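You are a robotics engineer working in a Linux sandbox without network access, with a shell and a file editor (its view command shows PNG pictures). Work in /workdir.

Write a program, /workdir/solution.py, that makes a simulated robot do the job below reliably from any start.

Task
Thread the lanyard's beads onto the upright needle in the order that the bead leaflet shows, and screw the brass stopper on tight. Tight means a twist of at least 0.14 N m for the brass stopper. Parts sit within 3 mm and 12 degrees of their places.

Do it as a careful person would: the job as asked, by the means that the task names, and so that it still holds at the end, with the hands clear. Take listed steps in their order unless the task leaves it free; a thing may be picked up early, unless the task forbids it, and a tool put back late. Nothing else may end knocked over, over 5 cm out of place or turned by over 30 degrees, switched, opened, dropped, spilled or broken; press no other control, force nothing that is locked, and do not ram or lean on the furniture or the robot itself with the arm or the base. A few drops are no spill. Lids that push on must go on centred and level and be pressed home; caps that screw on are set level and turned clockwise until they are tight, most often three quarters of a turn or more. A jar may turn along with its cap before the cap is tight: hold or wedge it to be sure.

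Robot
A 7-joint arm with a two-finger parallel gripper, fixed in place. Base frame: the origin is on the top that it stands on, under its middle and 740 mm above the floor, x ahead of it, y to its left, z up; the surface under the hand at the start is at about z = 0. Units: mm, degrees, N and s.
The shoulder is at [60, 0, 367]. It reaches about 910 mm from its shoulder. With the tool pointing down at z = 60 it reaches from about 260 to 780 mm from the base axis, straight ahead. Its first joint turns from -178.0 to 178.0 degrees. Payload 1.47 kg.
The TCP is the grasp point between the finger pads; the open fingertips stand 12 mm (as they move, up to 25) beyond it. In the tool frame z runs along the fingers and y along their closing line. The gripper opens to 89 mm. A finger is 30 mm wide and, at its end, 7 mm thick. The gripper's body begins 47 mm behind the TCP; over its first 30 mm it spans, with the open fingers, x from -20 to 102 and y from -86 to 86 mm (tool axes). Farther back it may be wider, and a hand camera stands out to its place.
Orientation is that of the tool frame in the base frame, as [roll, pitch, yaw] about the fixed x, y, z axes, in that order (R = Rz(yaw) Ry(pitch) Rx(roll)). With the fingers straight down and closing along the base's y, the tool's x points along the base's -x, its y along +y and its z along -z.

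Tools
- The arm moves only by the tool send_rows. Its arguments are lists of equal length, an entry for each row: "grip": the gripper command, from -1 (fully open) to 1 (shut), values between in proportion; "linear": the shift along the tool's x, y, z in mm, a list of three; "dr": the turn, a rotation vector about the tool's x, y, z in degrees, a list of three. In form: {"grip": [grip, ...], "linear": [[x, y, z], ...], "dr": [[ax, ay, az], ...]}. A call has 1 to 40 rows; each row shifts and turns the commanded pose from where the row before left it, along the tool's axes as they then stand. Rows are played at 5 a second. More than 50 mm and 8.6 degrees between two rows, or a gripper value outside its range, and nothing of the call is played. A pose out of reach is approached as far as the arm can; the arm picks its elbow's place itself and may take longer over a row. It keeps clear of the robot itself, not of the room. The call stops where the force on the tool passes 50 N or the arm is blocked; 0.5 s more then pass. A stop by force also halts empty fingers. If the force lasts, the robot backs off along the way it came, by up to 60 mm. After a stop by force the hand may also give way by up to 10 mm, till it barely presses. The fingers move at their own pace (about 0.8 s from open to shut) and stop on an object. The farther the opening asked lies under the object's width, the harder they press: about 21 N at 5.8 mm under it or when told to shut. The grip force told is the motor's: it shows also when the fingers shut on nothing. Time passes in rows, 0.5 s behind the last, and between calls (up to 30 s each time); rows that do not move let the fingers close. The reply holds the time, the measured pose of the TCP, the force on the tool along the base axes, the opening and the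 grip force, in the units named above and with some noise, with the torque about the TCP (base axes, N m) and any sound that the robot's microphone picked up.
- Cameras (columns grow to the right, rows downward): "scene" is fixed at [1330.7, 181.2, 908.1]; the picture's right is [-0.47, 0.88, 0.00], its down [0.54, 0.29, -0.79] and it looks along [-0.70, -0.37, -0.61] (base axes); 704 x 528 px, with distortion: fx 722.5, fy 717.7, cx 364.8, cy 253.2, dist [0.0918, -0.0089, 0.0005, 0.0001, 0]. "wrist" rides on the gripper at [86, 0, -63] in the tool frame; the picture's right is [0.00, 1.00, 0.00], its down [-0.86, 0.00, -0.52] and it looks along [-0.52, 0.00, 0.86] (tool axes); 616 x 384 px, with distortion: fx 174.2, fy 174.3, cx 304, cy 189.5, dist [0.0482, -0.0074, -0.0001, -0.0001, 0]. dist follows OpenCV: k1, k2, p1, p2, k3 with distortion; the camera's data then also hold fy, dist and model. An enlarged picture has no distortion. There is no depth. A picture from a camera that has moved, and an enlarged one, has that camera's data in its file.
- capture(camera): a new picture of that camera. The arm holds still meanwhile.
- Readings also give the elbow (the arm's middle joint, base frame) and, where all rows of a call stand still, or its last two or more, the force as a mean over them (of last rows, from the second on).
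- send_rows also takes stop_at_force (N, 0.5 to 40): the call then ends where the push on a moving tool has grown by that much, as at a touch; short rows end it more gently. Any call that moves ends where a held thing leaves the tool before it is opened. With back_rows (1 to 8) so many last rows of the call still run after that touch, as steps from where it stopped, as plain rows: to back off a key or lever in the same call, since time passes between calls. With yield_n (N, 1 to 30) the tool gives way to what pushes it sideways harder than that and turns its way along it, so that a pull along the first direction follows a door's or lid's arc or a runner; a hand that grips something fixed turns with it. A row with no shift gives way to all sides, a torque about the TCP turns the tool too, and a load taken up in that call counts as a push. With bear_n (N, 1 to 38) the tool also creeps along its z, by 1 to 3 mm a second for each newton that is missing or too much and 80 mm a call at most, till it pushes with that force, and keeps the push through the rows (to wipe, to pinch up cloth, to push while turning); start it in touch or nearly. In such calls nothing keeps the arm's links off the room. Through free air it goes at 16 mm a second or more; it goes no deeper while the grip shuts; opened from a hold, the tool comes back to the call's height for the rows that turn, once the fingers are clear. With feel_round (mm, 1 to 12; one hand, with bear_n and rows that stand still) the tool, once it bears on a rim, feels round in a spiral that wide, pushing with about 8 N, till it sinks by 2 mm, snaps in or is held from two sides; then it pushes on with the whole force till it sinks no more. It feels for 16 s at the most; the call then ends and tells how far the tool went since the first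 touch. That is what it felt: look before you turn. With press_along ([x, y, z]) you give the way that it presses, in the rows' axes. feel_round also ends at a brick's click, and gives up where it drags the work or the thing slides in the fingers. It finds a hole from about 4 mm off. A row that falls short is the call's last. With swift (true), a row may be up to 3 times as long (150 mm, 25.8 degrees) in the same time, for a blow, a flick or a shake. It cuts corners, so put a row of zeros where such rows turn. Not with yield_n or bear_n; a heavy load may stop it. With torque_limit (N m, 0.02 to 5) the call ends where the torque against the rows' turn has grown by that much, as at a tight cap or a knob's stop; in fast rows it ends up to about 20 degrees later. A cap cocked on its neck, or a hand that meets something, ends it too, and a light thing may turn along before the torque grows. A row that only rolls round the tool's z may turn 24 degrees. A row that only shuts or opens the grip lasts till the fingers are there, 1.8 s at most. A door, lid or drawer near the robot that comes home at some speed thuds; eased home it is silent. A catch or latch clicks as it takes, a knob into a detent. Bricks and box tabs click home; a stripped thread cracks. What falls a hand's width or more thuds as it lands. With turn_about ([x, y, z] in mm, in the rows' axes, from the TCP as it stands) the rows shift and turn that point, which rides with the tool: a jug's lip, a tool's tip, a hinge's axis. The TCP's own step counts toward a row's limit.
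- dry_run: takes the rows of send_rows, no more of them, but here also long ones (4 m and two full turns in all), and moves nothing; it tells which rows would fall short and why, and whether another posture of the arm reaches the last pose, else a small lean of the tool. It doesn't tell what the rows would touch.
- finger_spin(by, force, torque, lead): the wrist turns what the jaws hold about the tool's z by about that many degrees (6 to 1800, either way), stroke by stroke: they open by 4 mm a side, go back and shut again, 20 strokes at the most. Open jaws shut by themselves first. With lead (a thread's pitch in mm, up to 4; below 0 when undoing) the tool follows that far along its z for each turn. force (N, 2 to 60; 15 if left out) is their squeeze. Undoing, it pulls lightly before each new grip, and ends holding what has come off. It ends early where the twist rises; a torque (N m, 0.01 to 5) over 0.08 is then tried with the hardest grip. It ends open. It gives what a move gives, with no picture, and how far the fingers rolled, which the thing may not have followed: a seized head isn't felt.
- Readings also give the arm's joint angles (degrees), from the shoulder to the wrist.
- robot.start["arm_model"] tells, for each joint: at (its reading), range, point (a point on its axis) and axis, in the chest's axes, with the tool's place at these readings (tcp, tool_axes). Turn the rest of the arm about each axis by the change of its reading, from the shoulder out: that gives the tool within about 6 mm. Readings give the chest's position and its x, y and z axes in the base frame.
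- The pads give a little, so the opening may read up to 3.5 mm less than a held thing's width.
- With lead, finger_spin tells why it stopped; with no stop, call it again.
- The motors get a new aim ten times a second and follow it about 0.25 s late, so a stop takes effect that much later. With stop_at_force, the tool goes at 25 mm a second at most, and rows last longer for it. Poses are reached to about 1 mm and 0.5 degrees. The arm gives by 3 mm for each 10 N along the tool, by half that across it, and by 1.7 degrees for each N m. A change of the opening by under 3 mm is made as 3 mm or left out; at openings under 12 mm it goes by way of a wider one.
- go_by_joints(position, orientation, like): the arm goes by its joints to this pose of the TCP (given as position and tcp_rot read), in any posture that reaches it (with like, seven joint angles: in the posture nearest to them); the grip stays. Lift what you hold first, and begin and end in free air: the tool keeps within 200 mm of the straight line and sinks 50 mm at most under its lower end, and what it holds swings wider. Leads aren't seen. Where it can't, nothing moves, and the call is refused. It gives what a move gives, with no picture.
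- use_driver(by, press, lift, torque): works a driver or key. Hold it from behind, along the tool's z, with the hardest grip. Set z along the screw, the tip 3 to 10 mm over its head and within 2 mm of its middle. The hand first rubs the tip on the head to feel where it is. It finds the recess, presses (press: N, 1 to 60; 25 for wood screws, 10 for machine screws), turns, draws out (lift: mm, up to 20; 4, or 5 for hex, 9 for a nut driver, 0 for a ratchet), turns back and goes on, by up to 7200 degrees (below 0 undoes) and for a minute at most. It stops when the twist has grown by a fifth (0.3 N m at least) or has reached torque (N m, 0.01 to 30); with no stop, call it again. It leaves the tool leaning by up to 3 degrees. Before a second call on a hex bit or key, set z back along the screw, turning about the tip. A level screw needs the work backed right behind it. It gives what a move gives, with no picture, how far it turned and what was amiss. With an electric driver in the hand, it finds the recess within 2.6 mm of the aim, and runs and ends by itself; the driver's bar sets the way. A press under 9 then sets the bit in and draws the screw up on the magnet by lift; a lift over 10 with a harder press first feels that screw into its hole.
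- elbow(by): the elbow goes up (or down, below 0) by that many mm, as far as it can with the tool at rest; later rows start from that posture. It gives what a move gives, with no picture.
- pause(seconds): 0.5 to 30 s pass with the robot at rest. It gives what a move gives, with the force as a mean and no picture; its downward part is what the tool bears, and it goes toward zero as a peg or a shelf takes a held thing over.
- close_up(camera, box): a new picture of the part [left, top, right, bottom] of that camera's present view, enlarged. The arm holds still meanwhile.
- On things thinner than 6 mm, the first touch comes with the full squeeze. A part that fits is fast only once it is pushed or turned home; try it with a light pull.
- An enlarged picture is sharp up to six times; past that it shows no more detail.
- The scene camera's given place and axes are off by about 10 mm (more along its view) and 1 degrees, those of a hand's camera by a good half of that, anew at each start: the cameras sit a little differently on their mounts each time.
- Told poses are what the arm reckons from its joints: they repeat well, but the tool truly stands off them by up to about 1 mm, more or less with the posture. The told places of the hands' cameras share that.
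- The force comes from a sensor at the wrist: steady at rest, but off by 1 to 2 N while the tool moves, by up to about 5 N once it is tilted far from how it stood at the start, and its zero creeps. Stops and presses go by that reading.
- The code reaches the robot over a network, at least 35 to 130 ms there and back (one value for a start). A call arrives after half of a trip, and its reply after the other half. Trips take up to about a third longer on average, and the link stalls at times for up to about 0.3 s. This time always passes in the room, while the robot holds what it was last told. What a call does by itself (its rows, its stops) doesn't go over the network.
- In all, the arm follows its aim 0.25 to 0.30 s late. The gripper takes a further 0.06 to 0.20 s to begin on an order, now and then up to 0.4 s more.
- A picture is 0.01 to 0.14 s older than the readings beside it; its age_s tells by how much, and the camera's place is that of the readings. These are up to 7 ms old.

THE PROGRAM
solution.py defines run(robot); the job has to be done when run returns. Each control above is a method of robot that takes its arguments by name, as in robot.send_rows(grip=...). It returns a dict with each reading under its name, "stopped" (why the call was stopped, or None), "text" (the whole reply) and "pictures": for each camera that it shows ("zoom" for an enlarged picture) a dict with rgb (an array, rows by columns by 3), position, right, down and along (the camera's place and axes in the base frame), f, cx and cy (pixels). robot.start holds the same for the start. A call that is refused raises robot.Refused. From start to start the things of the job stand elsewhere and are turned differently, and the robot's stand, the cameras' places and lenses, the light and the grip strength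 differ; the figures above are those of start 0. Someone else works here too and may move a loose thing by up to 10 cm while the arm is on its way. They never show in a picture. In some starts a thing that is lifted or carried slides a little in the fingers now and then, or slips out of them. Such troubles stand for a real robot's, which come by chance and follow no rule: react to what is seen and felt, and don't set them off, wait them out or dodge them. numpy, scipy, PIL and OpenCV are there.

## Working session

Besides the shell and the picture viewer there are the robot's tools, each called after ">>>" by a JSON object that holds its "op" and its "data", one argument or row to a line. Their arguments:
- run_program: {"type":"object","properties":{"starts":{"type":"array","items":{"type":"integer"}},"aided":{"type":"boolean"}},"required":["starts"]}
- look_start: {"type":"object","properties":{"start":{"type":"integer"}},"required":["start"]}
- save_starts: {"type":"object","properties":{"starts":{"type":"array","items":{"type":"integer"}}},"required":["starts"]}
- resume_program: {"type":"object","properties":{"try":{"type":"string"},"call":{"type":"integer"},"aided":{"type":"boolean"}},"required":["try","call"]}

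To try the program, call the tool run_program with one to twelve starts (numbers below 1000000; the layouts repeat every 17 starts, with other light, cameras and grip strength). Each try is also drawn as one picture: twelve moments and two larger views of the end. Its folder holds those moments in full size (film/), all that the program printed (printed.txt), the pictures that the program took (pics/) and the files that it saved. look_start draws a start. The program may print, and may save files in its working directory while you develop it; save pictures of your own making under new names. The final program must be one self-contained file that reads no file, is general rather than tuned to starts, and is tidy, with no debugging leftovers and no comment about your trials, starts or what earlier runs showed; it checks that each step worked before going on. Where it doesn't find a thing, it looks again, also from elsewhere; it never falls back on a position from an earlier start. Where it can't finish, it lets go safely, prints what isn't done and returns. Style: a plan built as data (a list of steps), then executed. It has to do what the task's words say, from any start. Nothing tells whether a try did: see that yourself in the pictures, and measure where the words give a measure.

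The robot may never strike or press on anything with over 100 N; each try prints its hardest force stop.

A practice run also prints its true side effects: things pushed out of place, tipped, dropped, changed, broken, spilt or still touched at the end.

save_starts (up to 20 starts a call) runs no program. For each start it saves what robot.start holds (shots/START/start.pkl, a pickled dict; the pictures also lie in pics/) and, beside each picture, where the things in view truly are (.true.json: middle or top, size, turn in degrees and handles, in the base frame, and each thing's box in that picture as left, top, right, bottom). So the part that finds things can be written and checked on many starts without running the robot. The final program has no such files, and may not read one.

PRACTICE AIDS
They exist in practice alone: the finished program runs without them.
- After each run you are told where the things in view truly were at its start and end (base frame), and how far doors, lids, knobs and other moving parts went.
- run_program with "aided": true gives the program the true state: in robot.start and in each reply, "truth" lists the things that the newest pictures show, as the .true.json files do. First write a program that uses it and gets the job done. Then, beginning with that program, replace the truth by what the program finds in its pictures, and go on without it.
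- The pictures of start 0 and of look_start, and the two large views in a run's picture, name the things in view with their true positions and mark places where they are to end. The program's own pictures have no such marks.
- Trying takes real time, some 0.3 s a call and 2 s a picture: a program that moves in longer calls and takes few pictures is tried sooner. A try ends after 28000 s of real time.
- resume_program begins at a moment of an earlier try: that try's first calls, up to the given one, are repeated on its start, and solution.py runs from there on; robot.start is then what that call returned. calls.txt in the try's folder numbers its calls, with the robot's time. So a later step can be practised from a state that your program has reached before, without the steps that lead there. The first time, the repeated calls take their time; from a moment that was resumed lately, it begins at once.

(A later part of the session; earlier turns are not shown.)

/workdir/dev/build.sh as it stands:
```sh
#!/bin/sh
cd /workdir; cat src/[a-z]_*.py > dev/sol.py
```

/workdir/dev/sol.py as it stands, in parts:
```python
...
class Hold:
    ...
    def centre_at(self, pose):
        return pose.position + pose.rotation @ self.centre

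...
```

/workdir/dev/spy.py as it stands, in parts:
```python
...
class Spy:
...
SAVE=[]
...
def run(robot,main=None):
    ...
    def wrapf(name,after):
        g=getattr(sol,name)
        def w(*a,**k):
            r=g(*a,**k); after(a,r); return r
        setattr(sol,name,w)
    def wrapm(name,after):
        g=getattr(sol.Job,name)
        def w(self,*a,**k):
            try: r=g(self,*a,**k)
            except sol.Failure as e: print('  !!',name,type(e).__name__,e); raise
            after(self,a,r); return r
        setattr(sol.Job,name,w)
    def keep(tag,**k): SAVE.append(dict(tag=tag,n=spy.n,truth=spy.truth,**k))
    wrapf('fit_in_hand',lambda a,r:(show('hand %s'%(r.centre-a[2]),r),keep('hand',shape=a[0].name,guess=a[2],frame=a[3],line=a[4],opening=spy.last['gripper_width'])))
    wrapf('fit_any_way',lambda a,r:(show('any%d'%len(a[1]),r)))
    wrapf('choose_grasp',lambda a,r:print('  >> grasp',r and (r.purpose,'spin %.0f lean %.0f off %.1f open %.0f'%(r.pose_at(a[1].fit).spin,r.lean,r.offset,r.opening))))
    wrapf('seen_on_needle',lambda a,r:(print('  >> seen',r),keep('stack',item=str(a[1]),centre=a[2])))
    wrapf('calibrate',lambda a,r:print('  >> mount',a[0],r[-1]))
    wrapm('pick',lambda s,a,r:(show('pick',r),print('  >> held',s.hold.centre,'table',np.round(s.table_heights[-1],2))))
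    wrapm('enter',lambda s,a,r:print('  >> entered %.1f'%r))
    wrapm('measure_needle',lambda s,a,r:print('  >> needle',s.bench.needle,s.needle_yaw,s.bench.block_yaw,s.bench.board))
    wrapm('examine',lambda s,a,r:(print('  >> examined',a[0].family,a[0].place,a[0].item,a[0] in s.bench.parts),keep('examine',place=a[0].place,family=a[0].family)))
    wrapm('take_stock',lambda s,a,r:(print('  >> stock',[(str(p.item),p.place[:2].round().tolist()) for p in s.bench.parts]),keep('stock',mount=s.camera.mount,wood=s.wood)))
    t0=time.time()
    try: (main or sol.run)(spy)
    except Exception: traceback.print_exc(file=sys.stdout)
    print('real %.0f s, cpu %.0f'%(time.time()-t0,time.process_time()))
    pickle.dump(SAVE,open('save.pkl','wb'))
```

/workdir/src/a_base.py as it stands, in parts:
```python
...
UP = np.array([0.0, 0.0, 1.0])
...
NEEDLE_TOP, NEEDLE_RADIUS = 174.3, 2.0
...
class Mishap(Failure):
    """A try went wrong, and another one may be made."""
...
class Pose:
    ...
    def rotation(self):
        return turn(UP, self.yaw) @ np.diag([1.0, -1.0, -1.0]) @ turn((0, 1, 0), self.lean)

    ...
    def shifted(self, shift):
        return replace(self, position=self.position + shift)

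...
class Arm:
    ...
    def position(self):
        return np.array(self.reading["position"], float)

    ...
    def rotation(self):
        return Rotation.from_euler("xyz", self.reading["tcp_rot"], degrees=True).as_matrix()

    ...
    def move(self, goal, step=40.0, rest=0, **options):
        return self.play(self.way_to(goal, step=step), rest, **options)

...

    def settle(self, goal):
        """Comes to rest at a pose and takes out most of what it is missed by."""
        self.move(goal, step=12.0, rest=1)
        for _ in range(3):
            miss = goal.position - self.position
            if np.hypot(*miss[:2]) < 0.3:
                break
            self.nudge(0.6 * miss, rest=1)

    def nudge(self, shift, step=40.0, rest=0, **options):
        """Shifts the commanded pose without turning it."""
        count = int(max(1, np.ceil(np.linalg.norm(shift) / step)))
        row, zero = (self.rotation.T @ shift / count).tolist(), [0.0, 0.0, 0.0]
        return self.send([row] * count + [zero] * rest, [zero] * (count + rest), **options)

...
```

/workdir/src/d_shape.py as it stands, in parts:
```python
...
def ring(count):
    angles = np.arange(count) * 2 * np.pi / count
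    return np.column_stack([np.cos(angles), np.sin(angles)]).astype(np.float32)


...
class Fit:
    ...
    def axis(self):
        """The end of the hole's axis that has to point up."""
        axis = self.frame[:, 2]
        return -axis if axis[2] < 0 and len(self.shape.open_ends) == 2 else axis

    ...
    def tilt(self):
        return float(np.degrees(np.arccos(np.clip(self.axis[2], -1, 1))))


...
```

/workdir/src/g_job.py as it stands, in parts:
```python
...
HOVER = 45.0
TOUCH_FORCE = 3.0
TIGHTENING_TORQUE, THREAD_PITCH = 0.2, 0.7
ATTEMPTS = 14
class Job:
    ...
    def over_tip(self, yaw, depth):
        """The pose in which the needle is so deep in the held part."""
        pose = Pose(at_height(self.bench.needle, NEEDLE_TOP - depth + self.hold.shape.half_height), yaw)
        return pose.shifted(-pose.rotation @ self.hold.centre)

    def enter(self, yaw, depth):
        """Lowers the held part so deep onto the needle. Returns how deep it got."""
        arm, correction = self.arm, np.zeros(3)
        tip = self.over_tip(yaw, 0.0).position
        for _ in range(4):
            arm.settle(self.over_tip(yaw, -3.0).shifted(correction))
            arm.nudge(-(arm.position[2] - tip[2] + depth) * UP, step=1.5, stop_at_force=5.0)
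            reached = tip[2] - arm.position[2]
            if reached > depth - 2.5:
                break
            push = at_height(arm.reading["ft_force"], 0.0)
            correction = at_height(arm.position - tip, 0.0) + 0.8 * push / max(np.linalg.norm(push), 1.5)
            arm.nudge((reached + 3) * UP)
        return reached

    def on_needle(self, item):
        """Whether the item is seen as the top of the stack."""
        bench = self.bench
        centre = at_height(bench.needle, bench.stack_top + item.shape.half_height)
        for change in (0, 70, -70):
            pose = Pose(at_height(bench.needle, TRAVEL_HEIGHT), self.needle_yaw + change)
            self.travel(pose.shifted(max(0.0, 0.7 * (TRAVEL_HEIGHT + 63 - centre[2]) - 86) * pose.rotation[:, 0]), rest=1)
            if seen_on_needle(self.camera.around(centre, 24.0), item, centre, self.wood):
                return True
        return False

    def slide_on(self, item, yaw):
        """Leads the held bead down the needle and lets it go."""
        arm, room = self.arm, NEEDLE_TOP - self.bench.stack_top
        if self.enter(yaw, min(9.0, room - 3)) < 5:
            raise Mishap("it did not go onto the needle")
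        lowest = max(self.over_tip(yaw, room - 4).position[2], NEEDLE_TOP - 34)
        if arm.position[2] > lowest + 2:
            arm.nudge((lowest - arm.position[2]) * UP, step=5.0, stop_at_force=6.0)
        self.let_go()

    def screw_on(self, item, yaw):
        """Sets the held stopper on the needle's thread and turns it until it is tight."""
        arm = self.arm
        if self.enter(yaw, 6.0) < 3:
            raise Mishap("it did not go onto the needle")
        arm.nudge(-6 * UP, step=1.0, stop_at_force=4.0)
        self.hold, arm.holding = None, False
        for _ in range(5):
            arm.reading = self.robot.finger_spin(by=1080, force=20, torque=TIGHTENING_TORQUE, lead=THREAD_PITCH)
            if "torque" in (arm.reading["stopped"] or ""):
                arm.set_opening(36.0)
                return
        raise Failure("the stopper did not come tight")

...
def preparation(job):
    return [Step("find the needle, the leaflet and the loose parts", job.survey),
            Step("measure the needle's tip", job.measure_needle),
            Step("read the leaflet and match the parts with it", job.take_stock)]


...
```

```bash
cd /workdir; sed -n '/thread the black/,$p' runs/012_start102/log.txt | cut -c1-190 | grep -v ' pic$' | sed 's/\[-\?[0-9]*, -\?[0-9]*, -\?[0-9]*, -\?[0-9]*, -\?[0-9]*, -\?[0-9]*, -\?[0-9]*\]//' | head -330
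```

```text
thread the black disc bead
  >> grasp ('thread', 'spin 0 lean 0 off 0.0 open 40')
    #38 50.2 send_r10  [388.7, -381.1, 72.1] [179.6, -0.1, -48.8] F [-0.1, 0.1, -0.2] w 40.0   
    #40 51.3 send_r1  [390.0, -379.5, 61.9] [-179.9, 0.0, -49.3] F [-0.4, 0.0, 0.1] w 40.0   
    #41 53.3 send_r7 {'stop_at_force': 4.0} [389.2, -380.5, 29.4] [-179.9, 0.0, -48.8] F [-0.2, 0.0, -0.2] w 40.0   
    #42 55.0 send_r7 {'stop_at_force': 3.0} [389.3, -379.7, 25.0] [-179.9, 0.0, -48.8] F [-0.4, 0.0, 0.1] w 40.0  stopped in row 6: the force on the tool changed 
    #43 56.0 send_r2  [389.1, -379.6, 26.8] [-179.9, 0.0, -49.3] F [0.0, 0.3, -0.1] w 40.0   
    #44 57.6 send_r3  [389.1, -379.6, 26.7] [-179.9, 0.0, -49.3] F [-0.3, 0.2, -0.2] w 23.6   
  >> pick disc [ 389.27 -379.84    5.04] tilt 0 brg 0 mis 0.13 sc 0.00 ('TRUE', 'disc ', array([-0.73, -0.84,  0.04]), 0, 57.0)
  >> held [ 0.29  0.   21.66] table 0.26
    #45 61.8 send_r18  [515.6, -326.0, 225.4] [179.9, 0.1, -35.6] F [-0.2, 0.1, -0.1] w 23.6   
  >> hand [-1.51  1.19  0.01] disc [ 514.28 -324.99  203.75] tilt 0 brg 0 mis 0.05 sc -0.08 ('TRUE', 'disc ', array([-1.72,  0.01, -1.25]), 0, 69.0)
    #47 63.1 send_r3  [515.7, -327.3, 204.1] [179.9, 0.1, -35.6] F [-0.4, 0.0, -0.1] w 23.6   
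    #48 64.1 send_r2  [517.0, -327.1, 203.9] [179.9, 0.2, -35.6] F [-0.3, 0.1, -0.3] w 23.6   
    #49 65.0 send_r2  [515.5, -327.2, 203.9] [179.9, 0.1, -35.6] F [-0.3, 0.1, -0.2] w 23.6   
    #50 66.0 send_r2  [516.8, -327.0, 204.0] [179.9, 0.2, -35.6] F [-0.2, 0.1, -0.3] w 23.6   
    #51 68.2 send_r9 {'stop_at_force': 5.0} [516.1, -326.6, 197.3] [179.9, 0.2, -35.6] F [-0.5, 0.2, 0.2] w 23.6  stopped in row 8: the force on the tool changed 
    #52 69.0 send_r1  [516.2, -326.5, 203.6] [179.9, 0.2, -35.6] F [-0.2, 0.3, -0.4] w 23.6   
    #53 70.0 send_r2  [516.1, -326.7, 204.3] [180.0, -0.1, -35.2] F [-0.3, 0.0, 0.1] w 23.6   
    #54 70.9 send_r2  [516.1, -326.6, 204.0] [180.0, -0.1, -35.2] F [-0.2, 0.1, -0.1] w 23.6   
    #55 73.4 send_r9 {'stop_at_force': 5.0} [515.9, -326.7, 196.8] [180.0, 0.0, -35.2] F [-0.7, 0.5, 0.0] w 23.6  stopped in row 9: the force on the tool changed 
    #56 74.1 send_r1  [515.8, -327.0, 204.3] [180.0, -0.1, -35.2] F [-0.2, 0.1, -0.2] w 23.6   
    #57 75.1 send_r2  [516.0, -325.7, 204.0] [180.0, -0.1, -35.2] F [-0.3, -0.1, -0.3] w 23.6   
    #58 76.1 send_r2  [514.8, -326.9, 204.0] [180.0, -0.1, -35.2] F [-0.3, 0.0, -0.2] w 23.6   
    #59 77.1 send_r2  [516.0, -325.8, 204.2] [180.0, -0.1, -35.2] F [-0.1, 0.0, -0.2] w 23.6   
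    #60 78.1 send_r2  [515.9, -326.9, 204.0] [180.0, -0.1, -35.2] F [-0.1, -0.2, -0.3] w 23.6   
    #61 80.3 send_r9 {'stop_at_force': 5.0} [515.3, -326.8, 196.2] [180.0, -0.1, -35.2] F [-0.1, 0.1, 0.0] w 23.6  stopped in row 8: the force on the tool changed
    #62 81.1 send_r1  [514.8, -326.6, 204.6] [180.0, -0.1, -35.2] F [-0.3, 0.2, -0.1] w 23.6   
    #63 82.1 send_r2  [516.1, -326.6, 203.3] [-180.0, -0.1, -35.7] F [-0.1, 0.3, -0.2] w 23.6   
    #64 83.0 send_r2  [514.7, -326.6, 204.3] [-180.0, -0.1, -35.7] F [-0.1, 0.0, -0.1] w 23.6   
    #65 84.0 send_r2  [514.8, -326.6, 204.3] [-180.0, -0.1, -35.7] F [-0.3, 0.1, -0.1] w 23.6   
    #66 85.0 send_r2  [516.2, -326.6, 203.8] [-180.0, -0.1, -35.7] F [-0.3, 0.0, -0.1] w 23.6   
    #67 87.2 send_r8 {'stop_at_force': 5.0} [515.5, -326.6, 196.4] [-180.0, -0.1, -35.7] F [-0.5, 0.2, -0.1] w 23.6  stopped in row 8: the force on the tool chang
    #68 87.9 send_r1  [515.6, -327.3, 204.2] [180.0, -0.1, -35.8] F [0.0, 0.2, -0.1] w 23.6   
  >> entered 4.6
  black disc bead: it did not go onto the needle
    #69 91.8 send_r16  [466.9, -217.6, 46.9] [179.9, 0.2, -28.3] F [-0.3, 0.1, 0.1] w 23.6   
    #70 92.9 send_r3 {'stop_at_force': 4.0} [467.1, -217.7, 31.9] [-179.8, -0.2, -28.3] F [-0.2, -0.1, 0.0] w 23.6   
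    #71 95.2 send_r7 {'stop_at_force': 3.0} [468.1, -218.0, 25.9] [-180.0, 0.3, -27.8] F [-0.2, 0.1, 0.2] w 23.6  stopped in row 7: the force on the tool changed 
    #72 96.0 send_r1  [467.9, -217.9, 25.9] [-180.0, 0.3, -27.8] F [-0.3, 0.3, 0.2] w 23.6   
    #73 97.4 send_r3  [466.6, -217.7, 25.8] [-180.0, 0.3, -27.8] F [-0.3, 0.3, 0.0] w 36.9   
  >> grasp ('thread', 'spin 10 lean 0 off 0.0 open 40')
    #74 102.2 send_r20  [645.1, -386.0, 72.7] [-179.9, -0.2, -23.8] F [0.0, -0.3, 0.0] w 39.6   
    #76 103.9 send_r1  [644.4, -387.0, 63.1] [179.7, -0.2, -23.2] F [-0.6, 0.1, 0.0] w 39.6   
    #77 106.7 send_r7 {'stop_at_force': 4.0} [643.0, -386.8, 28.9] [-179.9, 0.0, -23.2] F [-0.5, -0.1, 0.0] w 39.6   
    #78 108.3 send_r7 {'stop_at_force': 3.0} [644.4, -386.4, 25.2] [-180.0, 0.1, -23.4] F [-0.1, 0.1, -0.2] w 39.6  stopped in row 6: the force on the tool chang
    #79 109.3 send_r2  [642.8, -386.7, 26.8] [-180.0, 0.1, -23.4] F [-0.1, 0.3, -0.1] w 39.6   
    #80 111.1 send_r3  [643.5, -386.9, 26.9] [-180.0, 0.1, -23.4] F [-0.3, 0.2, 0.0] w 23.6   
  >> pick disc [ 643.97 -386.79    5.06] tilt 0 brg 0 mis 0.15 sc -0.00 ('TRUE', 'disc ', array([-0.03, -1.79,  0.06]), 0, 147.0)
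  >> held [ 0.43 -0.   21.75] table 0.44
    #81 115.3 send_r18  [515.3, -325.5, 225.7] [179.9, 0.2, -35.7] F [-0.1, 0.1, 0.1] w 23.6   
  >> hand [-0.62  0.49  0.  ] disc [ 514.94 -325.25  203.95] tilt 0 brg 0 mis 0.03 sc -0.10 ('TRUE', 'disc ', array([-1.06, -1.25, -0.05]), 0, 135.0)
    #83 116.7 send_r3  [515.2, -326.6, 204.7] [-179.8, -0.1, -35.6] F [-0.2, 0.4, -0.2] w 23.6   
    #84 119.0 send_r9 {'stop_at_force': 5.0} [515.3, -326.8, 197.7] [-179.8, -0.1, -35.6] F [-0.8, 0.3, 0.3] w 23.6  stopped in row 8: the force on the tool chan
    #85 119.7 send_r1  [515.1, -326.5, 204.3] [-179.8, -0.2, -35.6] F [-0.2, 0.1, 0.0] w 23.6   
    #86 120.7 send_r2  [515.0, -326.5, 204.1] [-179.8, -0.1, -35.6] F [-0.4, 0.1, 0.0] w 23.6   
    #87 123.0 send_r9 {'stop_at_force': 5.0} [515.0, -326.8, 197.5] [-179.8, -0.1, -35.6] F [-0.6, 0.3, 0.0] w 23.6  stopped in row 8: the force on the tool chan
    #88 123.9 send_r1  [515.3, -326.7, 204.6] [179.9, 0.2, -35.6] F [-0.3, 0.1, -0.3] w 23.6   
    #89 124.9 send_r2  [514.1, -326.8, 204.5] [-179.8, -0.2, -35.1] F [-0.2, 0.1, -0.1] w 23.6   
    #90 125.8 send_r2  [515.4, -326.9, 203.4] [-179.8, -0.2, -35.1] F [-0.4, 0.1, -0.1] w 23.6   
    #91 126.8 send_r2  [514.2, -326.8, 204.4] [-179.8, -0.2, -35.1] F [-0.2, 0.1, -0.1] w 23.6   
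    #92 127.8 send_r2  [514.3, -326.8, 204.4] [-179.8, -0.2, -35.1] F [-0.4, 0.1, -0.1] w 23.6   
    #93 130.2 send_r9 {'stop_at_force': 5.0} [514.8, -326.7, 191.3] [-179.8, -0.2, -35.1] F [-0.3, 0.2, 0.2] w 23.6   
  >> entered 9.8
    #94 132.9 send_r11 {'stop_at_force': 6.0} [514.6, -326.6, 140.5] [-179.8, -0.2, -35.1] F [-0.1, 0.4, 0.1] w 23.6   
    #95 134.5 send_r3  [514.6, -326.5, 140.4] [-179.8, -0.2, -35.1] F [-0.2, 0.0, -0.1] w 36.9   
    #96 137.1 send_r10  [596.2, -384.1, 226.5] [179.8, 0.0, -35.6] F [-0.3, 0.1, 0.2] w 36.9   
  >> seen True
thread the orange round bead
  >> grasp ('thread', 'spin 0 lean 0 off 0.0 open 37')
    #98 140.1 send_r11  [422.6, -307.0, 71.2] [179.8, 0.1, -40.2] F [-0.4, 0.3, 0.1] w 36.9   
    #100 141.0 send_r1  [421.3, -307.2, 62.2] [-179.9, -0.2, -40.6] F [-0.2, 0.3, -0.1] w 36.9   
    #101 143.0 send_r7 {'stop_at_force': 4.0} [422.5, -308.4, 28.5] [-179.9, 0.0, -40.1] F [-0.1, 0.1, 0.0] w 36.9   
    #102 144.6 send_r6 {'stop_at_force': 3.0} [422.0, -306.6, 25.1] [-179.9, 0.0, -40.1] F [-0.3, 0.4, 0.5] w 36.9  stopped in row 5: the force on the tool chang
    #103 145.7 send_r2  [422.6, -308.0, 26.2] [179.9, 0.2, -40.4] F [-0.2, 0.4, 0.0] w 36.9   
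    #104 147.3 send_r3  [422.7, -308.0, 26.2] [179.9, 0.2, -40.4] F [-0.2, 0.3, 0.0] w 20.8   
  >> pick round [ 421.99 -307.5     9.02] tilt 0 brg 0 mis 0.11 sc -0.07 ('TRUE', 'round', array([-1.01, -0.5 ,  0.02]), 0, -36.0)
  >> held [-0.8   0.   17.22] table 0.23
    #105 151.1 send_r16  [513.6, -326.0, 227.2] [179.9, -0.2, -35.4] F [-0.3, 0.4, 0.0] w 20.4   
  >> hand [ 0.33 -0.06  0.01] round [ 513.31 -325.66  209.99] tilt 0 brg 0 mis 0.10 sc 0.02 ('TRUE', 'round', array([-0.69, -0.66, -0.01]), 0, -24.0)
    #107 152.4 send_r3  [515.9, -326.7, 203.5] [179.9, -0.2, -35.4] F [-0.4, 0.0, 0.1] w 20.4   
    #108 153.4 send_r2  [515.8, -326.7, 203.7] [179.9, -0.2, -35.4] F [-0.1, 0.1, 0.2] w 20.4   
    #109 154.4 send_r2  [515.8, -326.7, 203.7] [179.9, -0.2, -35.4] F [-0.1, 0.0, 0.0] w 20.4   
    #110 155.4 send_r2  [515.1, -325.9, 203.5] [179.9, -0.2, -35.4] F [-0.1, 0.2, 0.1] w 20.4   
    #111 157.5 send_r8 {'stop_at_force': 5.0} [515.1, -326.1, 191.2] [179.9, -0.2, -35.4] F [-0.2, 0.0, 0.1] w 20.4   
  >> entered 9.3
    #112 160.3 send_r11 {'stop_at_force': 6.0} [515.3, -326.2, 140.6] [-179.7, 0.1, -35.5] F [-0.3, 0.0, 0.1] w 20.4   
    #113 161.7 send_r3  [515.3, -326.2, 140.5] [-179.7, 0.1, -35.5] F [0.0, 0.2, 0.3] w 33.2   
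    #114 164.3 send_r10  [586.7, -377.2, 225.8] [179.6, 0.2, -35.4] F [-0.4, -0.1, 0.0] w 33.2   
  >> seen True
thread the blue barrel bead
  >> grasp ('thread', 'spin 0 lean 0 off 0.0 open 34')
    #116 166.9 send_r9  [569.3, -204.3, 72.2] [-179.6, -0.3, -22.2] F [-0.3, 0.2, -0.1] w 33.2   
    #118 167.8 send_r1  [566.7, -204.6, 62.1] [179.7, 0.0, -21.8] F [-0.6, 0.4, 0.0] w 33.2   
    #119 169.8 send_r7 {'stop_at_force': 4.0} [567.5, -204.8, 29.1] [179.7, 0.1, -21.8] F [-0.4, 0.1, 0.1] w 33.2   
    #120 171.5 send_r6 {'stop_at_force': 3.0} [566.7, -204.9, 25.4] [-179.8, 0.3, -21.8] F [-0.5, 0.2, 0.8] w 33.2  stopped in row 6: the force on the tool changed
    #121 172.4 send_r2  [566.8, -204.4, 26.9] [-179.6, -0.2, -21.8] F [-0.4, 0.1, -0.1] w 33.2   
    #122 174.2 send_r3  [566.8, -204.5, 26.9] [-179.7, -0.2, -22.3] F [-0.4, 0.0, 0.1] w 17.6   
  >> pick barrel [ 566.87 -204.98   10.09] tilt 0 brg 0 mis 0.13 sc -0.05 ('TRUE', 'barre', array([-0.13, -0.98,  0.09]), 0, 36.0)
  >> held [ 0.19  0.   16.78] table 0.3
    #123 178.4 send_r18  [515.6, -326.2, 226.9] [179.8, -0.2, -35.0] F [-0.4, 0.2, 0.0] w 17.6   
  >> hand [-0.44  0.43  0.03] barrel [ 515.33 -325.96  210.14] tilt 0 brg 0 mis 0.09 sc -0.05 ('TRUE', 'barre', array([-0.67, -0.96,  0.14]), 0, 23.0)
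    #125 179.9 send_r3  [515.1, -326.4, 204.0] [-179.8, 0.0, -35.5] F [-0.2, -0.1, 0.4] w 17.6   
    #126 182.1 send_r8 {'stop_at_force': 5.0} [515.2, -326.3, 192.0] [-179.7, 0.1, -35.5] F [-0.3, 0.2, 0.3] w 17.6   
  >> entered 9.1
    #127 184.9 send_r11 {'stop_at_force': 6.0} [515.3, -326.3, 140.0] [-179.7, 0.1, -35.5] F [-0.5, 0.0, -0.1] w 17.6   
    #128 186.5 send_r3  [515.3, -326.3, 140.0] [-179.7, 0.1, -35.5] F [-0.5, 0.2, 0.0] w 30.4   
    #129 188.9 send_r9  [576.6, -369.6, 226.1] [179.9, -0.2, -35.5] F [-0.3, 0.1, 0.0] w 30.4   
  >> seen True
thread the yellow hex bead
  >> grasp ('thread', 'spin 32 lean 0 off 0.0 open 36')
    #131 191.8 send_r11  [392.6, -427.8, 72.3] [179.7, 0.3, -20.2] F [-0.3, 0.0, 0.1] w 36.4   
    #133 192.7 send_r1  [393.6, -427.9, 61.5] [-179.6, -0.1, -20.2] F [-0.2, 0.3, 0.3] w 36.4   
    #134 194.7 send_r7 {'stop_at_force': 4.0} [391.8, -428.6, 28.6] [179.9, -0.2, -19.7] F [-0.3, 0.2, 0.3] w 36.4   
    #135 196.5 send_r6 {'stop_at_force': 3.0} [392.9, -429.0, 24.9] [179.9, -0.1, -20.2] F [-0.4, 0.2, 0.6] w 36.4  stopped in row 6: the force on the tool chan
    #136 197.5 send_r2  [392.0, -427.7, 27.0] [179.8, 0.2, -19.9] F [-0.4, 0.0, 0.1] w 36.4   
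    #137 199.1 send_r3  [392.1, -427.6, 27.0] [179.8, 0.2, -19.9] F [-0.3, 0.2, 0.3] w 20.0   
  >> pick hex [ 392.88 -428.29    7.52] tilt 0 brg 0 mis 0.10 sc -0.08 ('TRUE', 'hex b', array([-1.12, -1.29, -0.48]), 0, 11.0)
  >> held [ 1.03  0.   19.76] table -0.02
    #138 203.5 send_r19  [514.7, -326.8, 226.0] [-179.8, 0.2, -30.2] F [-0.4, 0.1, 0.2] w 20.0   
  >> hand [-0.97  0.77  0.01] hex [ 514.6  -326.45  206.25] tilt 0 brg 0 mis 0.07 sc -0.04 ('TRUE', 'hex b', array([-1.4 , -0.45, -0.75]), 1, 0.0)
    #140 204.9 send_r3  [514.7, -326.5, 205.0] [180.0, -0.4, -30.2] F [-0.3, 0.1, 0.2] w 20.0   
    #141 205.9 send_r2  [515.7, -326.7, 204.8] [180.0, -0.4, -30.2] F [-0.5, 0.2, 0.1] w 20.0   
    #142 206.8 send_r2  [515.6, -326.7, 204.8] [180.0, -0.4, -30.2] F [-0.5, 0.2, 0.1] w 20.0   
    #143 207.8 send_r2  [514.5, -326.4, 204.5] [180.0, -0.4, -30.2] F [-0.2, 0.0, -0.2] w 20.0   
    #144 210.0 send_r8 {'stop_at_force': 5.0} [514.7, -325.9, 192.9] [180.0, -0.4, -30.2] F [-0.6, -0.1, 0.2] w 20.0   
  >> entered 8.7
    #145 211.2 send_r11 {'stop_at_force': 6.0} [514.5, -325.8, 185.4] [-180.0, -0.3, -30.2] F [-0.4, 0.4, 0.3] w 20.0  stopped in row 3: the force on the tool ch
    #146 212.8 send_r3  [514.5, -325.8, 185.4] [-180.0, -0.3, -30.2] F [-0.4, 0.0, 0.2] w 33.2   
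    #147 215.0 send_r8  [566.6, -363.5, 226.2] [179.8, 0.1, -35.5] F [-0.4, 0.0, 0.1] w 33.2   
  >> seen True
thread the red round bead
  >> grasp ('thread', 'spin -50 lean 0 off 0.0 open 37')
    #149 218.5 send_r14  [469.4, -383.6, 71.0] [-179.9, 0.3, -93.5] F [-0.1, 0.0, 0.2] w 37.2   
    #151 219.4 send_r1  [469.1, -384.7, 62.6] [-179.9, 0.0, -93.1] F [0.0, 0.0, 0.2] w 37.2   
    #152 221.4 send_r7 {'stop_at_force': 4.0} [467.8, -384.6, 28.8] [-179.9, 0.1, -93.2] F [-0.5, 0.0, 0.6] w 37.2   
    #153 223.1 send_r6 {'stop_at_force': 3.0} [468.3, -385.2, 25.2] [179.6, 0.0, -93.2] F [-0.5, 0.3, 0.6] w 37.2  stopped in row 6: the force on the tool chan
    #154 224.1 send_r2  [468.2, -384.3, 26.5] [-179.9, 0.0, -93.2] F [-0.7, 0.0, 0.6] w 37.2   
    #155 225.7 send_r3  [468.1, -384.6, 26.7] [-179.9, 0.0, -93.2] F [-0.5, 0.2, 0.2] w 20.4   
  >> pick round [ 468.49 -384.84    9.06] tilt 0 brg 0 mis 0.08 sc -0.10 ('TRUE', 'round', array([-0.51, -0.84,  0.06]), 0, 34.0)
  >> held [ 0.21 -0.   17.63] table 0.28
    #156 230.2 send_r20  [514.8, -325.2, 226.0] [179.8, -0.2, -35.8] F [-0.5, 0.2, 0.3] w 20.4   
  >> hand [0.05 0.17 0.01] round [ 515.03 -325.25  208.39] tilt 0 brg 0 mis 0.11 sc -0.02 ('TRUE', 'round', array([-0.97, -1.25,  0.39]), 0, 91.0)
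    #158 231.6 send_r3  [514.8, -326.6, 204.0] [-179.8, 0.0, -35.4] F [-0.4, 0.2, 0.3] w 20.4   
    #159 232.6 send_r2  [514.9, -326.4, 204.3] [-179.8, 0.0, -35.4] F [-0.2, -0.1, 0.3] w 20.4   
    #160 233.5 send_r2  [514.8, -326.4, 204.2] [-179.8, 0.0, -35.4] F [-0.6, -0.1, 0.4] w 20.4   
    #161 234.5 send_r2  [514.8, -325.1, 204.3] [-179.8, 0.0, -35.4] F [-0.4, -0.1, 0.1] w 20.4   
    #162 236.9 send_r9 {'stop_at_force': 5.0} [514.9, -325.3, 190.7] [-179.8, 0.0, -35.4] F [-0.4, -0.1, 0.1] w 20.4   
  >> entered 10.2
    #163 239.7 send_r11 {'stop_at_force': 6.0} [514.5, -325.3, 140.5] [-179.8, 0.0, -35.4] F [-0.5, -0.3, 0.1] w 20.4   
    #164 241.1 send_r3  [514.5, -325.3, 140.4] [-179.8, 0.0, -35.4] F [-0.4, -0.1, 0.2] w 33.2   
    #165 243.4 send_r9  [557.7, -356.0, 225.4] [179.9, 0.0, -35.3] F [-0.7, -0.1, 0.2] w 33.2   
  >> seen True
thread the green hex bead
  >> grasp ('erect', 'spin 39 lean 0 off -5.5 open 40')
    #167 245.8 send_r8  [556.6, -398.5, 72.2] [-179.9, 0.1, -0.4] F [-0.6, -0.2, 0.4] w 40.4   
    #169 246.7 send_r1  [554.8, -399.2, 61.8] [180.0, 0.0, 0.2] F [-0.3, 0.0, 0.5] w 40.4   
    #170 248.7 send_r7 {'stop_at_force': 4.0} [555.3, -399.3, 28.8] [-179.9, 0.0, 0.1] F [-0.6, 0.0, 0.2] w 40.4   
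    #171 250.6 send_r6 {'stop_at_force': 3.0} [555.6, -399.0, 24.8] [179.9, -0.1, 0.1] F [-0.5, 0.2, 0.8] w 40.0  stopped in row 6: the force on the tool changed
    #172 251.6 send_r2  [555.5, -399.0, 26.7] [179.9, -0.1, -0.4] F [-0.4, -0.2, 0.4] w 40.4   
    #173 253.2 send_r3  [555.6, -399.0, 26.7] [179.9, -0.1, -0.4] F [-0.1, -0.1, 0.5] w 20.0   
  >> pick hex [ 549.77 -398.85    7.47] tilt 0 brg 0 mis 0.07 sc -0.11 ('TRUE', 'hex b', array([-0.23, -1.85, -0.53]), 0, -41.0)
  >> held [-5.87 -0.   19.35] table 0.13
    #174 258.8 send_r25  [437.5, -421.4, 46.6] [179.7, 0.0, -47.7] F [-0.5, -0.1, 0.1] w 20.0   
    #175 260.0 send_r3 {'stop_at_force': 4.0} [437.4, -421.6, 32.4] [-179.6, 0.1, -48.2] F [-0.5, -0.2, 0.2] w 20.0   
    #176 261.8 send_r7 {'stop_at_force': 3.0} [436.9, -421.3, 26.7] [179.7, 0.1, -48.2] F [-0.4, -0.1, 0.4] w 20.0  stopped in row 6: the force on the tool chan
    #177 262.6 send_r1  [436.9, -421.3, 26.8] [179.7, 0.0, -48.2] F [-0.5, -0.2, 0.3] w 20.0   
    #178 264.0 send_r3  [436.9, -421.3, 26.8] [179.7, 0.0, -48.2] F [-0.4, -0.3, 0.4] w 33.2   
    #179 267.5 send_r11  [522.8, -447.4, 226.4] [-179.6, 0.1, -44.3] F [-0.6, 0.0, 0.2] w 33.2   
    #181 271.2 send_r10  [402.4, -207.6, 224.7] [179.7, 0.0, -31.0] F [-0.6, -0.2, 0.2] w 33.2   
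  >> any2 hex [ 433.99 -416.76    7.63] tilt 0 brg 0 mis 0.33 sc 0.15 ('TRUE', 'hex b', array([ 0.99, -1.76, -0.37]), 0, -79.0)
  >> examined green [ 433.99 -416.76    7.63] green hex bead True
  >> grasp ('thread', 'spin -2 lean 0 off 0.0 open 36')
    #183 274.2 send_r10  [434.4, -416.9, 72.3] [180.0, -0.1, -49.8] F [-0.4, -0.1, 0.3] w 36.4   
    #185 275.1 send_r1  [432.1, -415.9, 61.4] [-180.0, 0.0, -50.2] F [-0.4, -0.1, 0.1] w 36.4   
    #186 277.1 send_r7 {'stop_at_force': 4.0} [433.6, -416.7, 29.7] [-180.0, 0.1, -50.2] F [-0.8, -0.1, 0.2] w 36.4   
    #187 279.0 send_r7 {'stop_at_force': 3.0} [433.0, -417.4, 25.2] [-180.0, 0.0, -49.7] F [-1.0, 0.1, 1.1] w 36.4  stopped in row 7: the force on the tool chan
    #188 280.0 send_r2  [433.0, -416.4, 27.3] [180.0, 0.0, -50.2] F [-0.7, -0.3, 0.3] w 36.4   
    #189 281.6 send_r3  [433.0, -416.3, 27.3] [180.0, 0.0, -50.2] F [-0.8, -0.1, 0.2] w 20.0   
  >> pick hex [ 433.   -416.56    7.51] tilt 0 brg 0 mis 0.08 sc -0.10 ('TRUE', 'hex b', array([ 0.  , -1.56, -0.49]), 0, -79.0)
  >> held [ 0.2   0.   19.77] table 0.29
    #190 285.6 send_r17  [514.9, -325.9, 225.0] [180.0, -0.1, -30.6] F [-0.6, -0.1, 0.3] w 20.0   
  >> hand [-0.74  0.52  0.01] hex [ 514.36 -325.5   205.24] tilt 0 brg 0 mis 0.05 sc -0.12 ('TRUE', 'hex b', array([-1.64, -0.5 , -0.76]), 0, -60.0)
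    #192 286.9 send_r3  [515.1, -326.3, 205.3] [180.0, -0.1, -30.6] F [-0.6, 0.0, 0.3] w 20.0   
    #193 287.9 send_r2  [515.2, -326.4, 205.2] [180.0, -0.1, -30.6] F [-0.6, 0.1, 0.2] w 20.0   
    #194 288.9 send_r2  [515.3, -326.3, 203.7] [180.0, -0.1, -30.6] F [-0.8, 0.1, 0.1] w 20.0   
    #195 289.9 send_r2  [515.9, -326.9, 204.4] [180.0, -0.1, -30.7] F [-0.7, 0.2, 0.1] w 20.0   
    #196 291.9 send_r8 {'stop_at_force': 5.0} [516.0, -327.0, 198.7] [180.0, 0.0, -30.6] F [-1.0, 0.2, 0.5] w 20.0  stopped in row 7: the force on the tool chang
    #197 292.6 send_r1  [515.7, -326.9, 205.2] [180.0, -0.1, -30.6] F [-0.6, -0.1, 0.2] w 20.0   
    #198 293.6 send_r2  [515.9, -326.9, 204.0] [180.0, -0.1, -30.6] F [-0.5, 0.1, 0.0] w 20.0   
    #199 294.6 send_r2  [516.0, -326.9, 204.1] [180.0, -0.1, -30.6] F [-0.7, 0.2, 0.2] w 20.0   
    #200 295.6 send_r2  [514.8, -326.9, 204.9] [180.0, -0.1, -30.7] F [-0.7, 0.0, 0.1] w 20.0   
    #201 296.5 send_r2  [515.9, -326.9, 204.8] [180.0, -0.1, -30.6] F [-0.5, -0.1, 0.1] w 20.0   
    #202 298.6 send_r9 {'stop_at_force': 5.0} [515.6, -326.8, 198.3] [180.0, 0.0, -30.6] F [-0.8, 0.4, 0.7] w 20.0  stopped in row 8: the force on the tool chang
    #203 299.4 send_r1  [515.3, -326.7, 204.9] [180.0, -0.1, -30.6] F [-0.6, 0.2, 0.1] w 20.0   
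    #204 300.4 send_r2  [515.4, -326.8, 204.9] [180.0, -0.1, -30.6] F [-0.7, 0.2, 0.2] w 20.0   
    #205 301.4 send_r2  [515.4, -326.8, 203.4] [-179.9, 0.4, -30.6] F [-0.5, 0.4, 0.3] w 20.0   
    #206 302.3 send_r2  [515.1, -326.6, 204.4] [-179.9, 0.3, -30.6] F [-0.4, 0.4, 0.4] w 20.0   
    #207 304.5 send_r8 {'stop_at_force': 5.0} [515.2, -326.9, 197.9] [-179.9, 0.4, -30.6] F [-1.0, 0.8, 0.8] w 20.0  stopped in row 8: the force on the tool chan
    #208 305.2 send_r1  [514.9, -326.8, 204.3] [-179.9, 0.4, -30.6] F [-0.7, 0.1, 0.1] w 20.0   
    #209 306.2 send_r2  [515.1, -327.0, 204.6] [-179.9, 0.3, -30.6] F [-0.5, 0.2, 0.0] w 20.0   
    #210 307.2 send_r2  [515.0, -325.9, 204.3] [-179.9, 0.3, -30.6] F [-0.6, -0.1, 0.0] w 20.0   
    #211 308.2 send_r2  [514.6, -326.0, 204.6] [179.9, -0.4, -30.6] F [-0.5, 0.2, 0.1] w 20.0   
    #212 309.2 send_r2  [514.5, -327.1, 204.6] [179.9, -0.3, -30.6] F [-0.5, 0.1, 0.2] w 20.0   
    #213 311.6 send_r9 {'stop_at_force': 5.0} [514.1, -326.9, 193.2] [179.9, -0.3, -30.6] F [-0.5, 0.1, 0.3] w 20.0   
  >> entered 8.4
    #214 312.8 send_r11 {'stop_at_force': 6.0} [514.0, -326.8, 185.6] [179.9, -0.3, -30.6] F [-0.5, 0.2, 0.1] w 20.0  stopped in row 3: the force on the tool cha
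    #215 314.2 send_r3  [514.0, -326.8, 185.6] [179.9, -0.3, -30.6] F [-0.5, 0.0, 0.1] w 33.2   
    #216 316.4 send_r8  [548.1, -349.2, 225.7] [-179.9, 0.4, -35.2] F [-0.4, 0.1, 0.2] w 33.2   
  >> seen True
thread the orange barrel bead
  >> grasp ('thread', 'spin 0 lean 0 off 0.0 open 34')
    #218 318.8 send_r8  [602.3, -275.9, 71.6] [179.7, -0.1, -27.0] F [-0.7, 0.1, 0.4] w 33.2   
    #220 319.7 send_r1  [601.0, -276.3, 62.7] [-179.8, 0.1, -27.0] F [-0.6, -0.1, 0.5] w 33.2   
    #221 321.7 send_r7 {'stop_at_force': 4.0} [600.4, -276.1, 28.7] [-179.9, 0.1, -27.0] F [-0.6, -0.1, 0.3] w 33.2   
    #222 323.4 send_r6 {'stop_at_force': 3.0} [600.0, -276.5, 25.7] [179.7, 0.0, -27.0] F [-0.8, 0.3, 0.9] w 33.2  stopped in row 6: the force on the tool changed
    #223 324.4 send_r2  [599.9, -276.0, 27.0] [-179.9, -0.2, -27.0] F [-0.5, 0.5, 0.3] w 33.2   
    #224 325.9 send_r3  [600.0, -275.7, 27.0] [-179.9, -0.2, -27.0] F [-0.6, 0.2, 0.4] w 17.6   
  >> pick barrel [ 600.5  -276.24   10.13] tilt 0 brg 0 mis 0.15 sc -0.03 ('TRUE', 'barre', array([-0.5 , -1.24,  0.13]), 0, 102.0)
  >> held [ 0.63  0.   16.59] table 0.57
    #225 328.8 send_r16  [544.7, -309.1, 225.9] [-179.8, -0.3, -32.5] F [-0.7, 0.4, -0.1] w 0.0  stopped in row 12: the held thing left the tool; the commanded p
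  orange barrel bead: it slipped out of the fingers
    #226 330.8 send_r7  [544.6, -308.5, 369.9] [-179.9, -0.3, -32.5] F [-0.7, 0.3, 0.2] w 0.0   
    #229 333.7 send_r8  [517.5, -322.9, 225.7] [179.8, 0.3, -65.0] F [-0.5, 0.2, 0.5] w 0.0   
    #231 336.9 send_r10  [698.3, -142.7, 225.8] [-180.0, -0.1, -27.8] F [-0.6, 0.0, 0.0] w 0.0   
  >> any2 barrel [ 607.78 -233.63    9.67] tilt 85 brg -92 mis 0.19 sc 0.12 ('TRUE', 'barre', array([ 0.78, -1.63,  0.67]), 94, -10.0)
  >> any2 round [ 608.06 -234.18   10.36] tilt 89 brg 83 mis 0.80 sc 0.72 ('TRUE', 'barre', array([ 1.06, -2.18,  1.36]), 94, -10.0)
    #233 340.6 send_r10  [456.7, -85.1, 225.6] [179.8, -0.1, 18.1] F [-0.6, 0.3, 0.2] w 0.0   
  >> any3 barrel [ 607.98 -233.53    9.63] tilt 85 brg -92 mis 0.20 sc 0.13 ('TRUE', 'barre', array([ 0.98, -1.53,  0.63]), 94, -10.0)
  >> any3 round [ 607.96 -233.94   10.32] tilt 77 brg 4 mis 0.75 sc 0.75 ('TRUE', 'barre', array([ 0.96, -1.94,  1.32]), 94, -10.0)
  >> examined reddish [ 607.98 -233.53    9.63] orange barrel bead True
  >> grasp ('erect', 'spin -69 lean -8 off -5.5 open 40')
    #235 345.5 send_r18  [607.8, -241.5, 74.3] [179.6, 8.2, -92.4] F [-0.7, -0.4, 0.4] w 40.0   
    #237 346.4 send_r1  [607.4, -241.9, 64.2] [-179.9, 7.8, -92.3] F [-0.6, -0.1, 0.5] w 40.0   
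    #238 348.4 send_r7 {'stop_at_force': 4.0} [606.3, -242.4, 30.5] [-179.9, 8.1, -92.7] F [-0.4, 0.5, 0.4] w 40.0   
    #239 350.1 send_r6 {'stop_at_force': 3.0} [606.1, -242.5, 26.9] [-179.9, 8.3, -92.7] F [-0.5, -0.1, 0.7] w 40.0  stopped in row 5: the force on the tool chan
    #240 351.1 send_r2  [607.3, -241.4, 28.6] [-179.9, 7.8, -92.2] F [-0.7, 0.1, 0.3] w 40.0   
    #241 352.6 send_r3  [607.3, -241.4, 28.6] [-179.9, 7.8, -92.2] F [-0.7, 0.1, 0.3] w 17.6   
  >> pick barrel [ 607.32 -233.61    9.23] tilt 85 brg -92 mis 0.16 sc 0.00 ('TRUE', 'barre', array([ 0.32, -1.61,  0.23]), 94, -10.0)
  >> held [-5.06  0.   20.41] table 0.1
Stopped: there is no free spot on the table. Not done: thread the orange barrel bead; thread the blue round bead; thread the black disc bead; screw the brass stopper tight
take the hand clear
    #242 357.1 send_r17  [616.5, -237.2, 50.4] [179.9, -0.1, -23.1] F [-0.7, 0.0, 0.1] w 17.6   
    #243 358.5 send_r4 {'stop_at_force': 4.0} [616.3, -238.1, 34.6] [179.9, 0.0, -23.1] F [-0.4, 0.1, 0.4] w 17.6   
    #244 360.2 send_r7 {'stop_at_force': 3.0} [616.2, -238.1, 30.2] [179.9, 0.0, -23.1] F [-0.6, 0.3, 0.7] w 17.6  stopped in row 6: the force on the tool changed
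    #245 361.0 send_r1  [616.2, -238.0, 30.2] [179.9, 0.0, -23.1] F [-0.7, 0.1, 0.6] w 17.6   
    #246 362.6 send_r3  [616.2, -238.0, 30.1] [179.9, 0.0, -23.1] F [-0.7, 0.2, 0.2] w 30.4   
    #247 364.6 send_r7  [616.2, -238.4, 299.8] [-179.8, 0.4, -23.1] F [-0.8, 0.3, -0.6] w 30.4   
    #248 366.4 send_r3  [617.5, -239.3, 300.5] [-179.8, 0.2, -23.1] F [-0.6, 0.1, 0.2] w 88.8   
real 157 s, cpu 15
```

View /workdir/runs/012_start102/film.png

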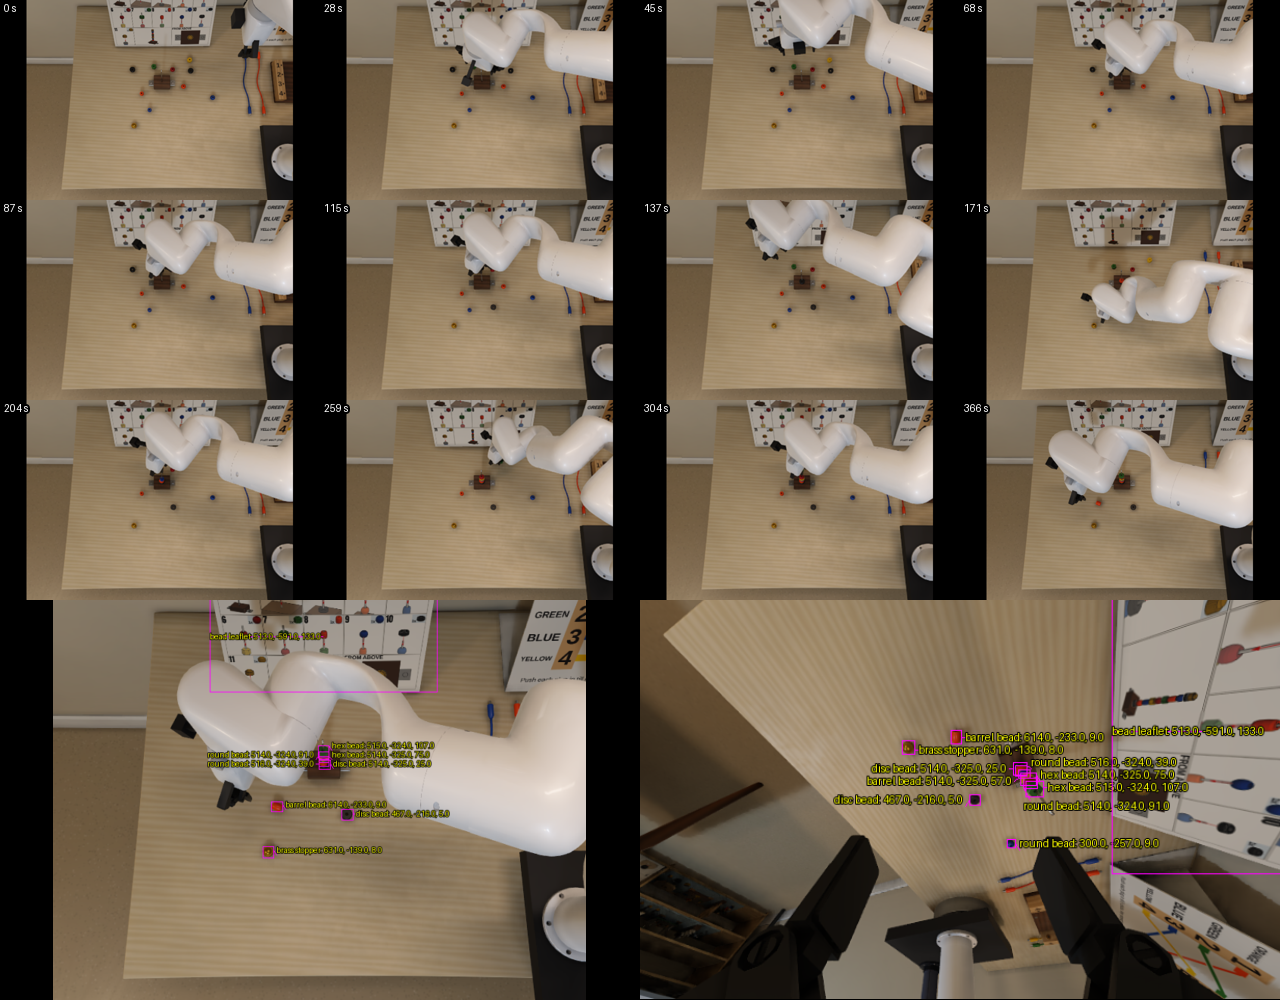

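```bash
cd /workdir; python3 - <<'E'
import re
def sub(f,a,b):
    s=open(f).read(); assert s.count(a)==1,(f,a,s.count(a)); open(f,'w').write(s.replace(a,b))
sub('src/d_shape.py',"return float(np.degrees(np.arccos(np.clip(self.axis[2], -1, 1))))","return round(float(np.degrees(np.arccos(np.clip(self.axis[2], -1, 1)))))")
s=open('src/a_base.py').read()
i=s.index("    def settle("); j=s.index("    def nudge(")
open('src/a_base.py','w').write(s[:i]+s[j:])
s=open('src/g_job.py').read()
i=s.index("    def enter("); j=s.index("    def on_needle(")
new='''    def sink_to(self, z, step):
        """Goes down to a height in gentle pushes, for as long as each push gains some way."""
        arm = self.arm
        for _ in range(6):
            before = arm.position[2]
            if before < z + 1 or not arm.nudge((z - before) * UP, step, stop_at_force=PUSH_FORCE) \\
                    or arm.position[2] > before - 0.5:
                break

    def enter(self, yaw, depth):
        """Lowers the held part so deep onto the needle, feeling around the tip if it does not go on."""
        arm, above = self.arm, self.over_tip(yaw, -3.0)
        for offset in np.vstack([[0.0, 0.0], 2.0 * ring(4)[[0, 2, 1, 3]]]):
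            arm.move(above.shifted(above.rotation[:, :2] @ offset), step=12.0, rest=1)
            self.sink_to(above.position[2] - 3 - depth, 1.5)
            if arm.position[2] < above.position[2] - depth - 1:
                return
            arm.nudge((above.position[2] + 1 - arm.position[2]) * UP)
        raise Mishap("it did not go onto the needle")

'''
s=s[:i]+new+s[j:]
s=s.replace('''        if self.enter(yaw, min(9.0, room - 3)) < 5:
            raise Mishap("it did not go onto the needle")
        lowest = max(self.over_tip(yaw, room - 4).position[2], NEEDLE_TOP - 34)
        if arm.position[2] > lowest + 2:
            arm.nudge((lowest - arm.position[2]) * UP, step=5.0, stop_at_force=6.0)
''','''        self.enter(yaw, 9.0)
        self.sink_to(max(self.over_tip(yaw, room - 4).position[2], NEEDLE_TOP - 34), 5.0)
''').replace('''        if self.enter(yaw, 6.0) < 3:
            raise Mishap("it did not go onto the needle")
''','''        self.enter(yaw, 5.0)
''').replace("TOUCH_FORCE = 3.0\n","TOUCH_FORCE, PUSH_FORCE = 3.0, 6.0\n").replace("arm, room = self.arm, NEEDLE_TOP - self.bench.stack_top","room = NEEDLE_TOP - self.bench.stack_top")
open('src/g_job.py','w').write(s)
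sub('dev/spy.py',"    wrapm('enter',lambda s,a,r:print('  >> entered %.1f'%r))\n","""    wrapm('enter',lambda s,a,r:print('  >> entered %.1f'%(s.over_tip(a[0],0).position[2]-s.arm.position[2]),'felt',(s.hold.centre_at(s.arm.pose)-s.bench.needle)[:2]))
    wrapm('__init__',lambda s,a,r:JOB.append(s))
    wrapf('choose_spot',lambda a,r:print('  >> spot',r))
""")
sub('dev/spy.py',"SAVE=[]\n","SAVE=[]; JOB=[]\n")
sub('dev/spy.py',"    pickle.dump(SAVE,open('save.pkl','wb'))","""    if JOB and JOB[0].bench:
        import copy
        b=copy.copy(JOB[0].bench)
        for v,m in b.bare_maps: v.rgb=v.rgb[:1,:1]
        SAVE.append(dict(tag='end',bench=b,mount=JOB[0].camera.mount,wood=JOB[0].wood))
    pickle.dump(SAVE,open('save.pkl','wb'))""")
E
cat > dev/lg.py <<'E'
import sys,re,glob
"""compact log: lg.py pattern [level]"""
lvl=int(sys.argv[2]) if len(sys.argv)>2 else 0
for d in sorted(glob.glob('/workdir/runs/'+sys.argv[1]+'*')):
    print('=====',d.split('/')[-1]); n=''; line=''; pushes=0
    for l in open(d+'/log.txt'):
        l=l.rstrip()
        m=re.match(r'\s+#(\d+)',l)
        if m:
            n=m.group(1)
            if "'stop_at_force': 6" in l: pushes+=1
            if 'stopped' in l and 'as much as was aske' not in l or 'sound' in l or 'finger' in l[:30]: print('\n   ',re.sub(r'\[-?\d+(, -?\d+){6}\]','',l.strip())[:260],end=' ')
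            continue
        l=re.sub(r'\s+',' ',l).replace('array','').replace("'",'').replace('[ ','[')
        if l.startswith(' >> '):
            l=l[4:]
            if lvl==0:
                if l.startswith(('mount','stock','held','any','pick')): continue
                if l.startswith('hand'):
                    m=re.match(r'hand (\[.*?\]).*(tilt \d+).*(mis \S+)',l); l='hand '+' '.join(m.groups())
                if l.startswith('grasp'): l=re.sub(r'grasp \((\w+), spin (\S+) lean (\S+) off (\S+) open (\d+)\)',r'\1(\2,\3,\4,\5)',l)
                if l.startswith('needle'): l=l[:40]
                if l.startswith('spot') and 'None' not in l: l=re.sub(r'Pose\(position=\((.*?)\), yaw.*lean=(.*)\)',r'\1 \2',l).replace('np.float64','')
            if l.startswith('entered'): l+=' p%d'%pushes
            if l.startswith(('seen','hand')): pushes=0
            print(('\n   #%s '%n if lvl else '|')+l,end=' ')
        elif l.startswith(('find the','measure the','read the','take the hand')) : pass
        else: print('\n#%s'%n,l.replace('thread the ','').replace(' bead',''),end=' ')
    print()
E
sh dev/build.sh
```

```text
(no output)
```

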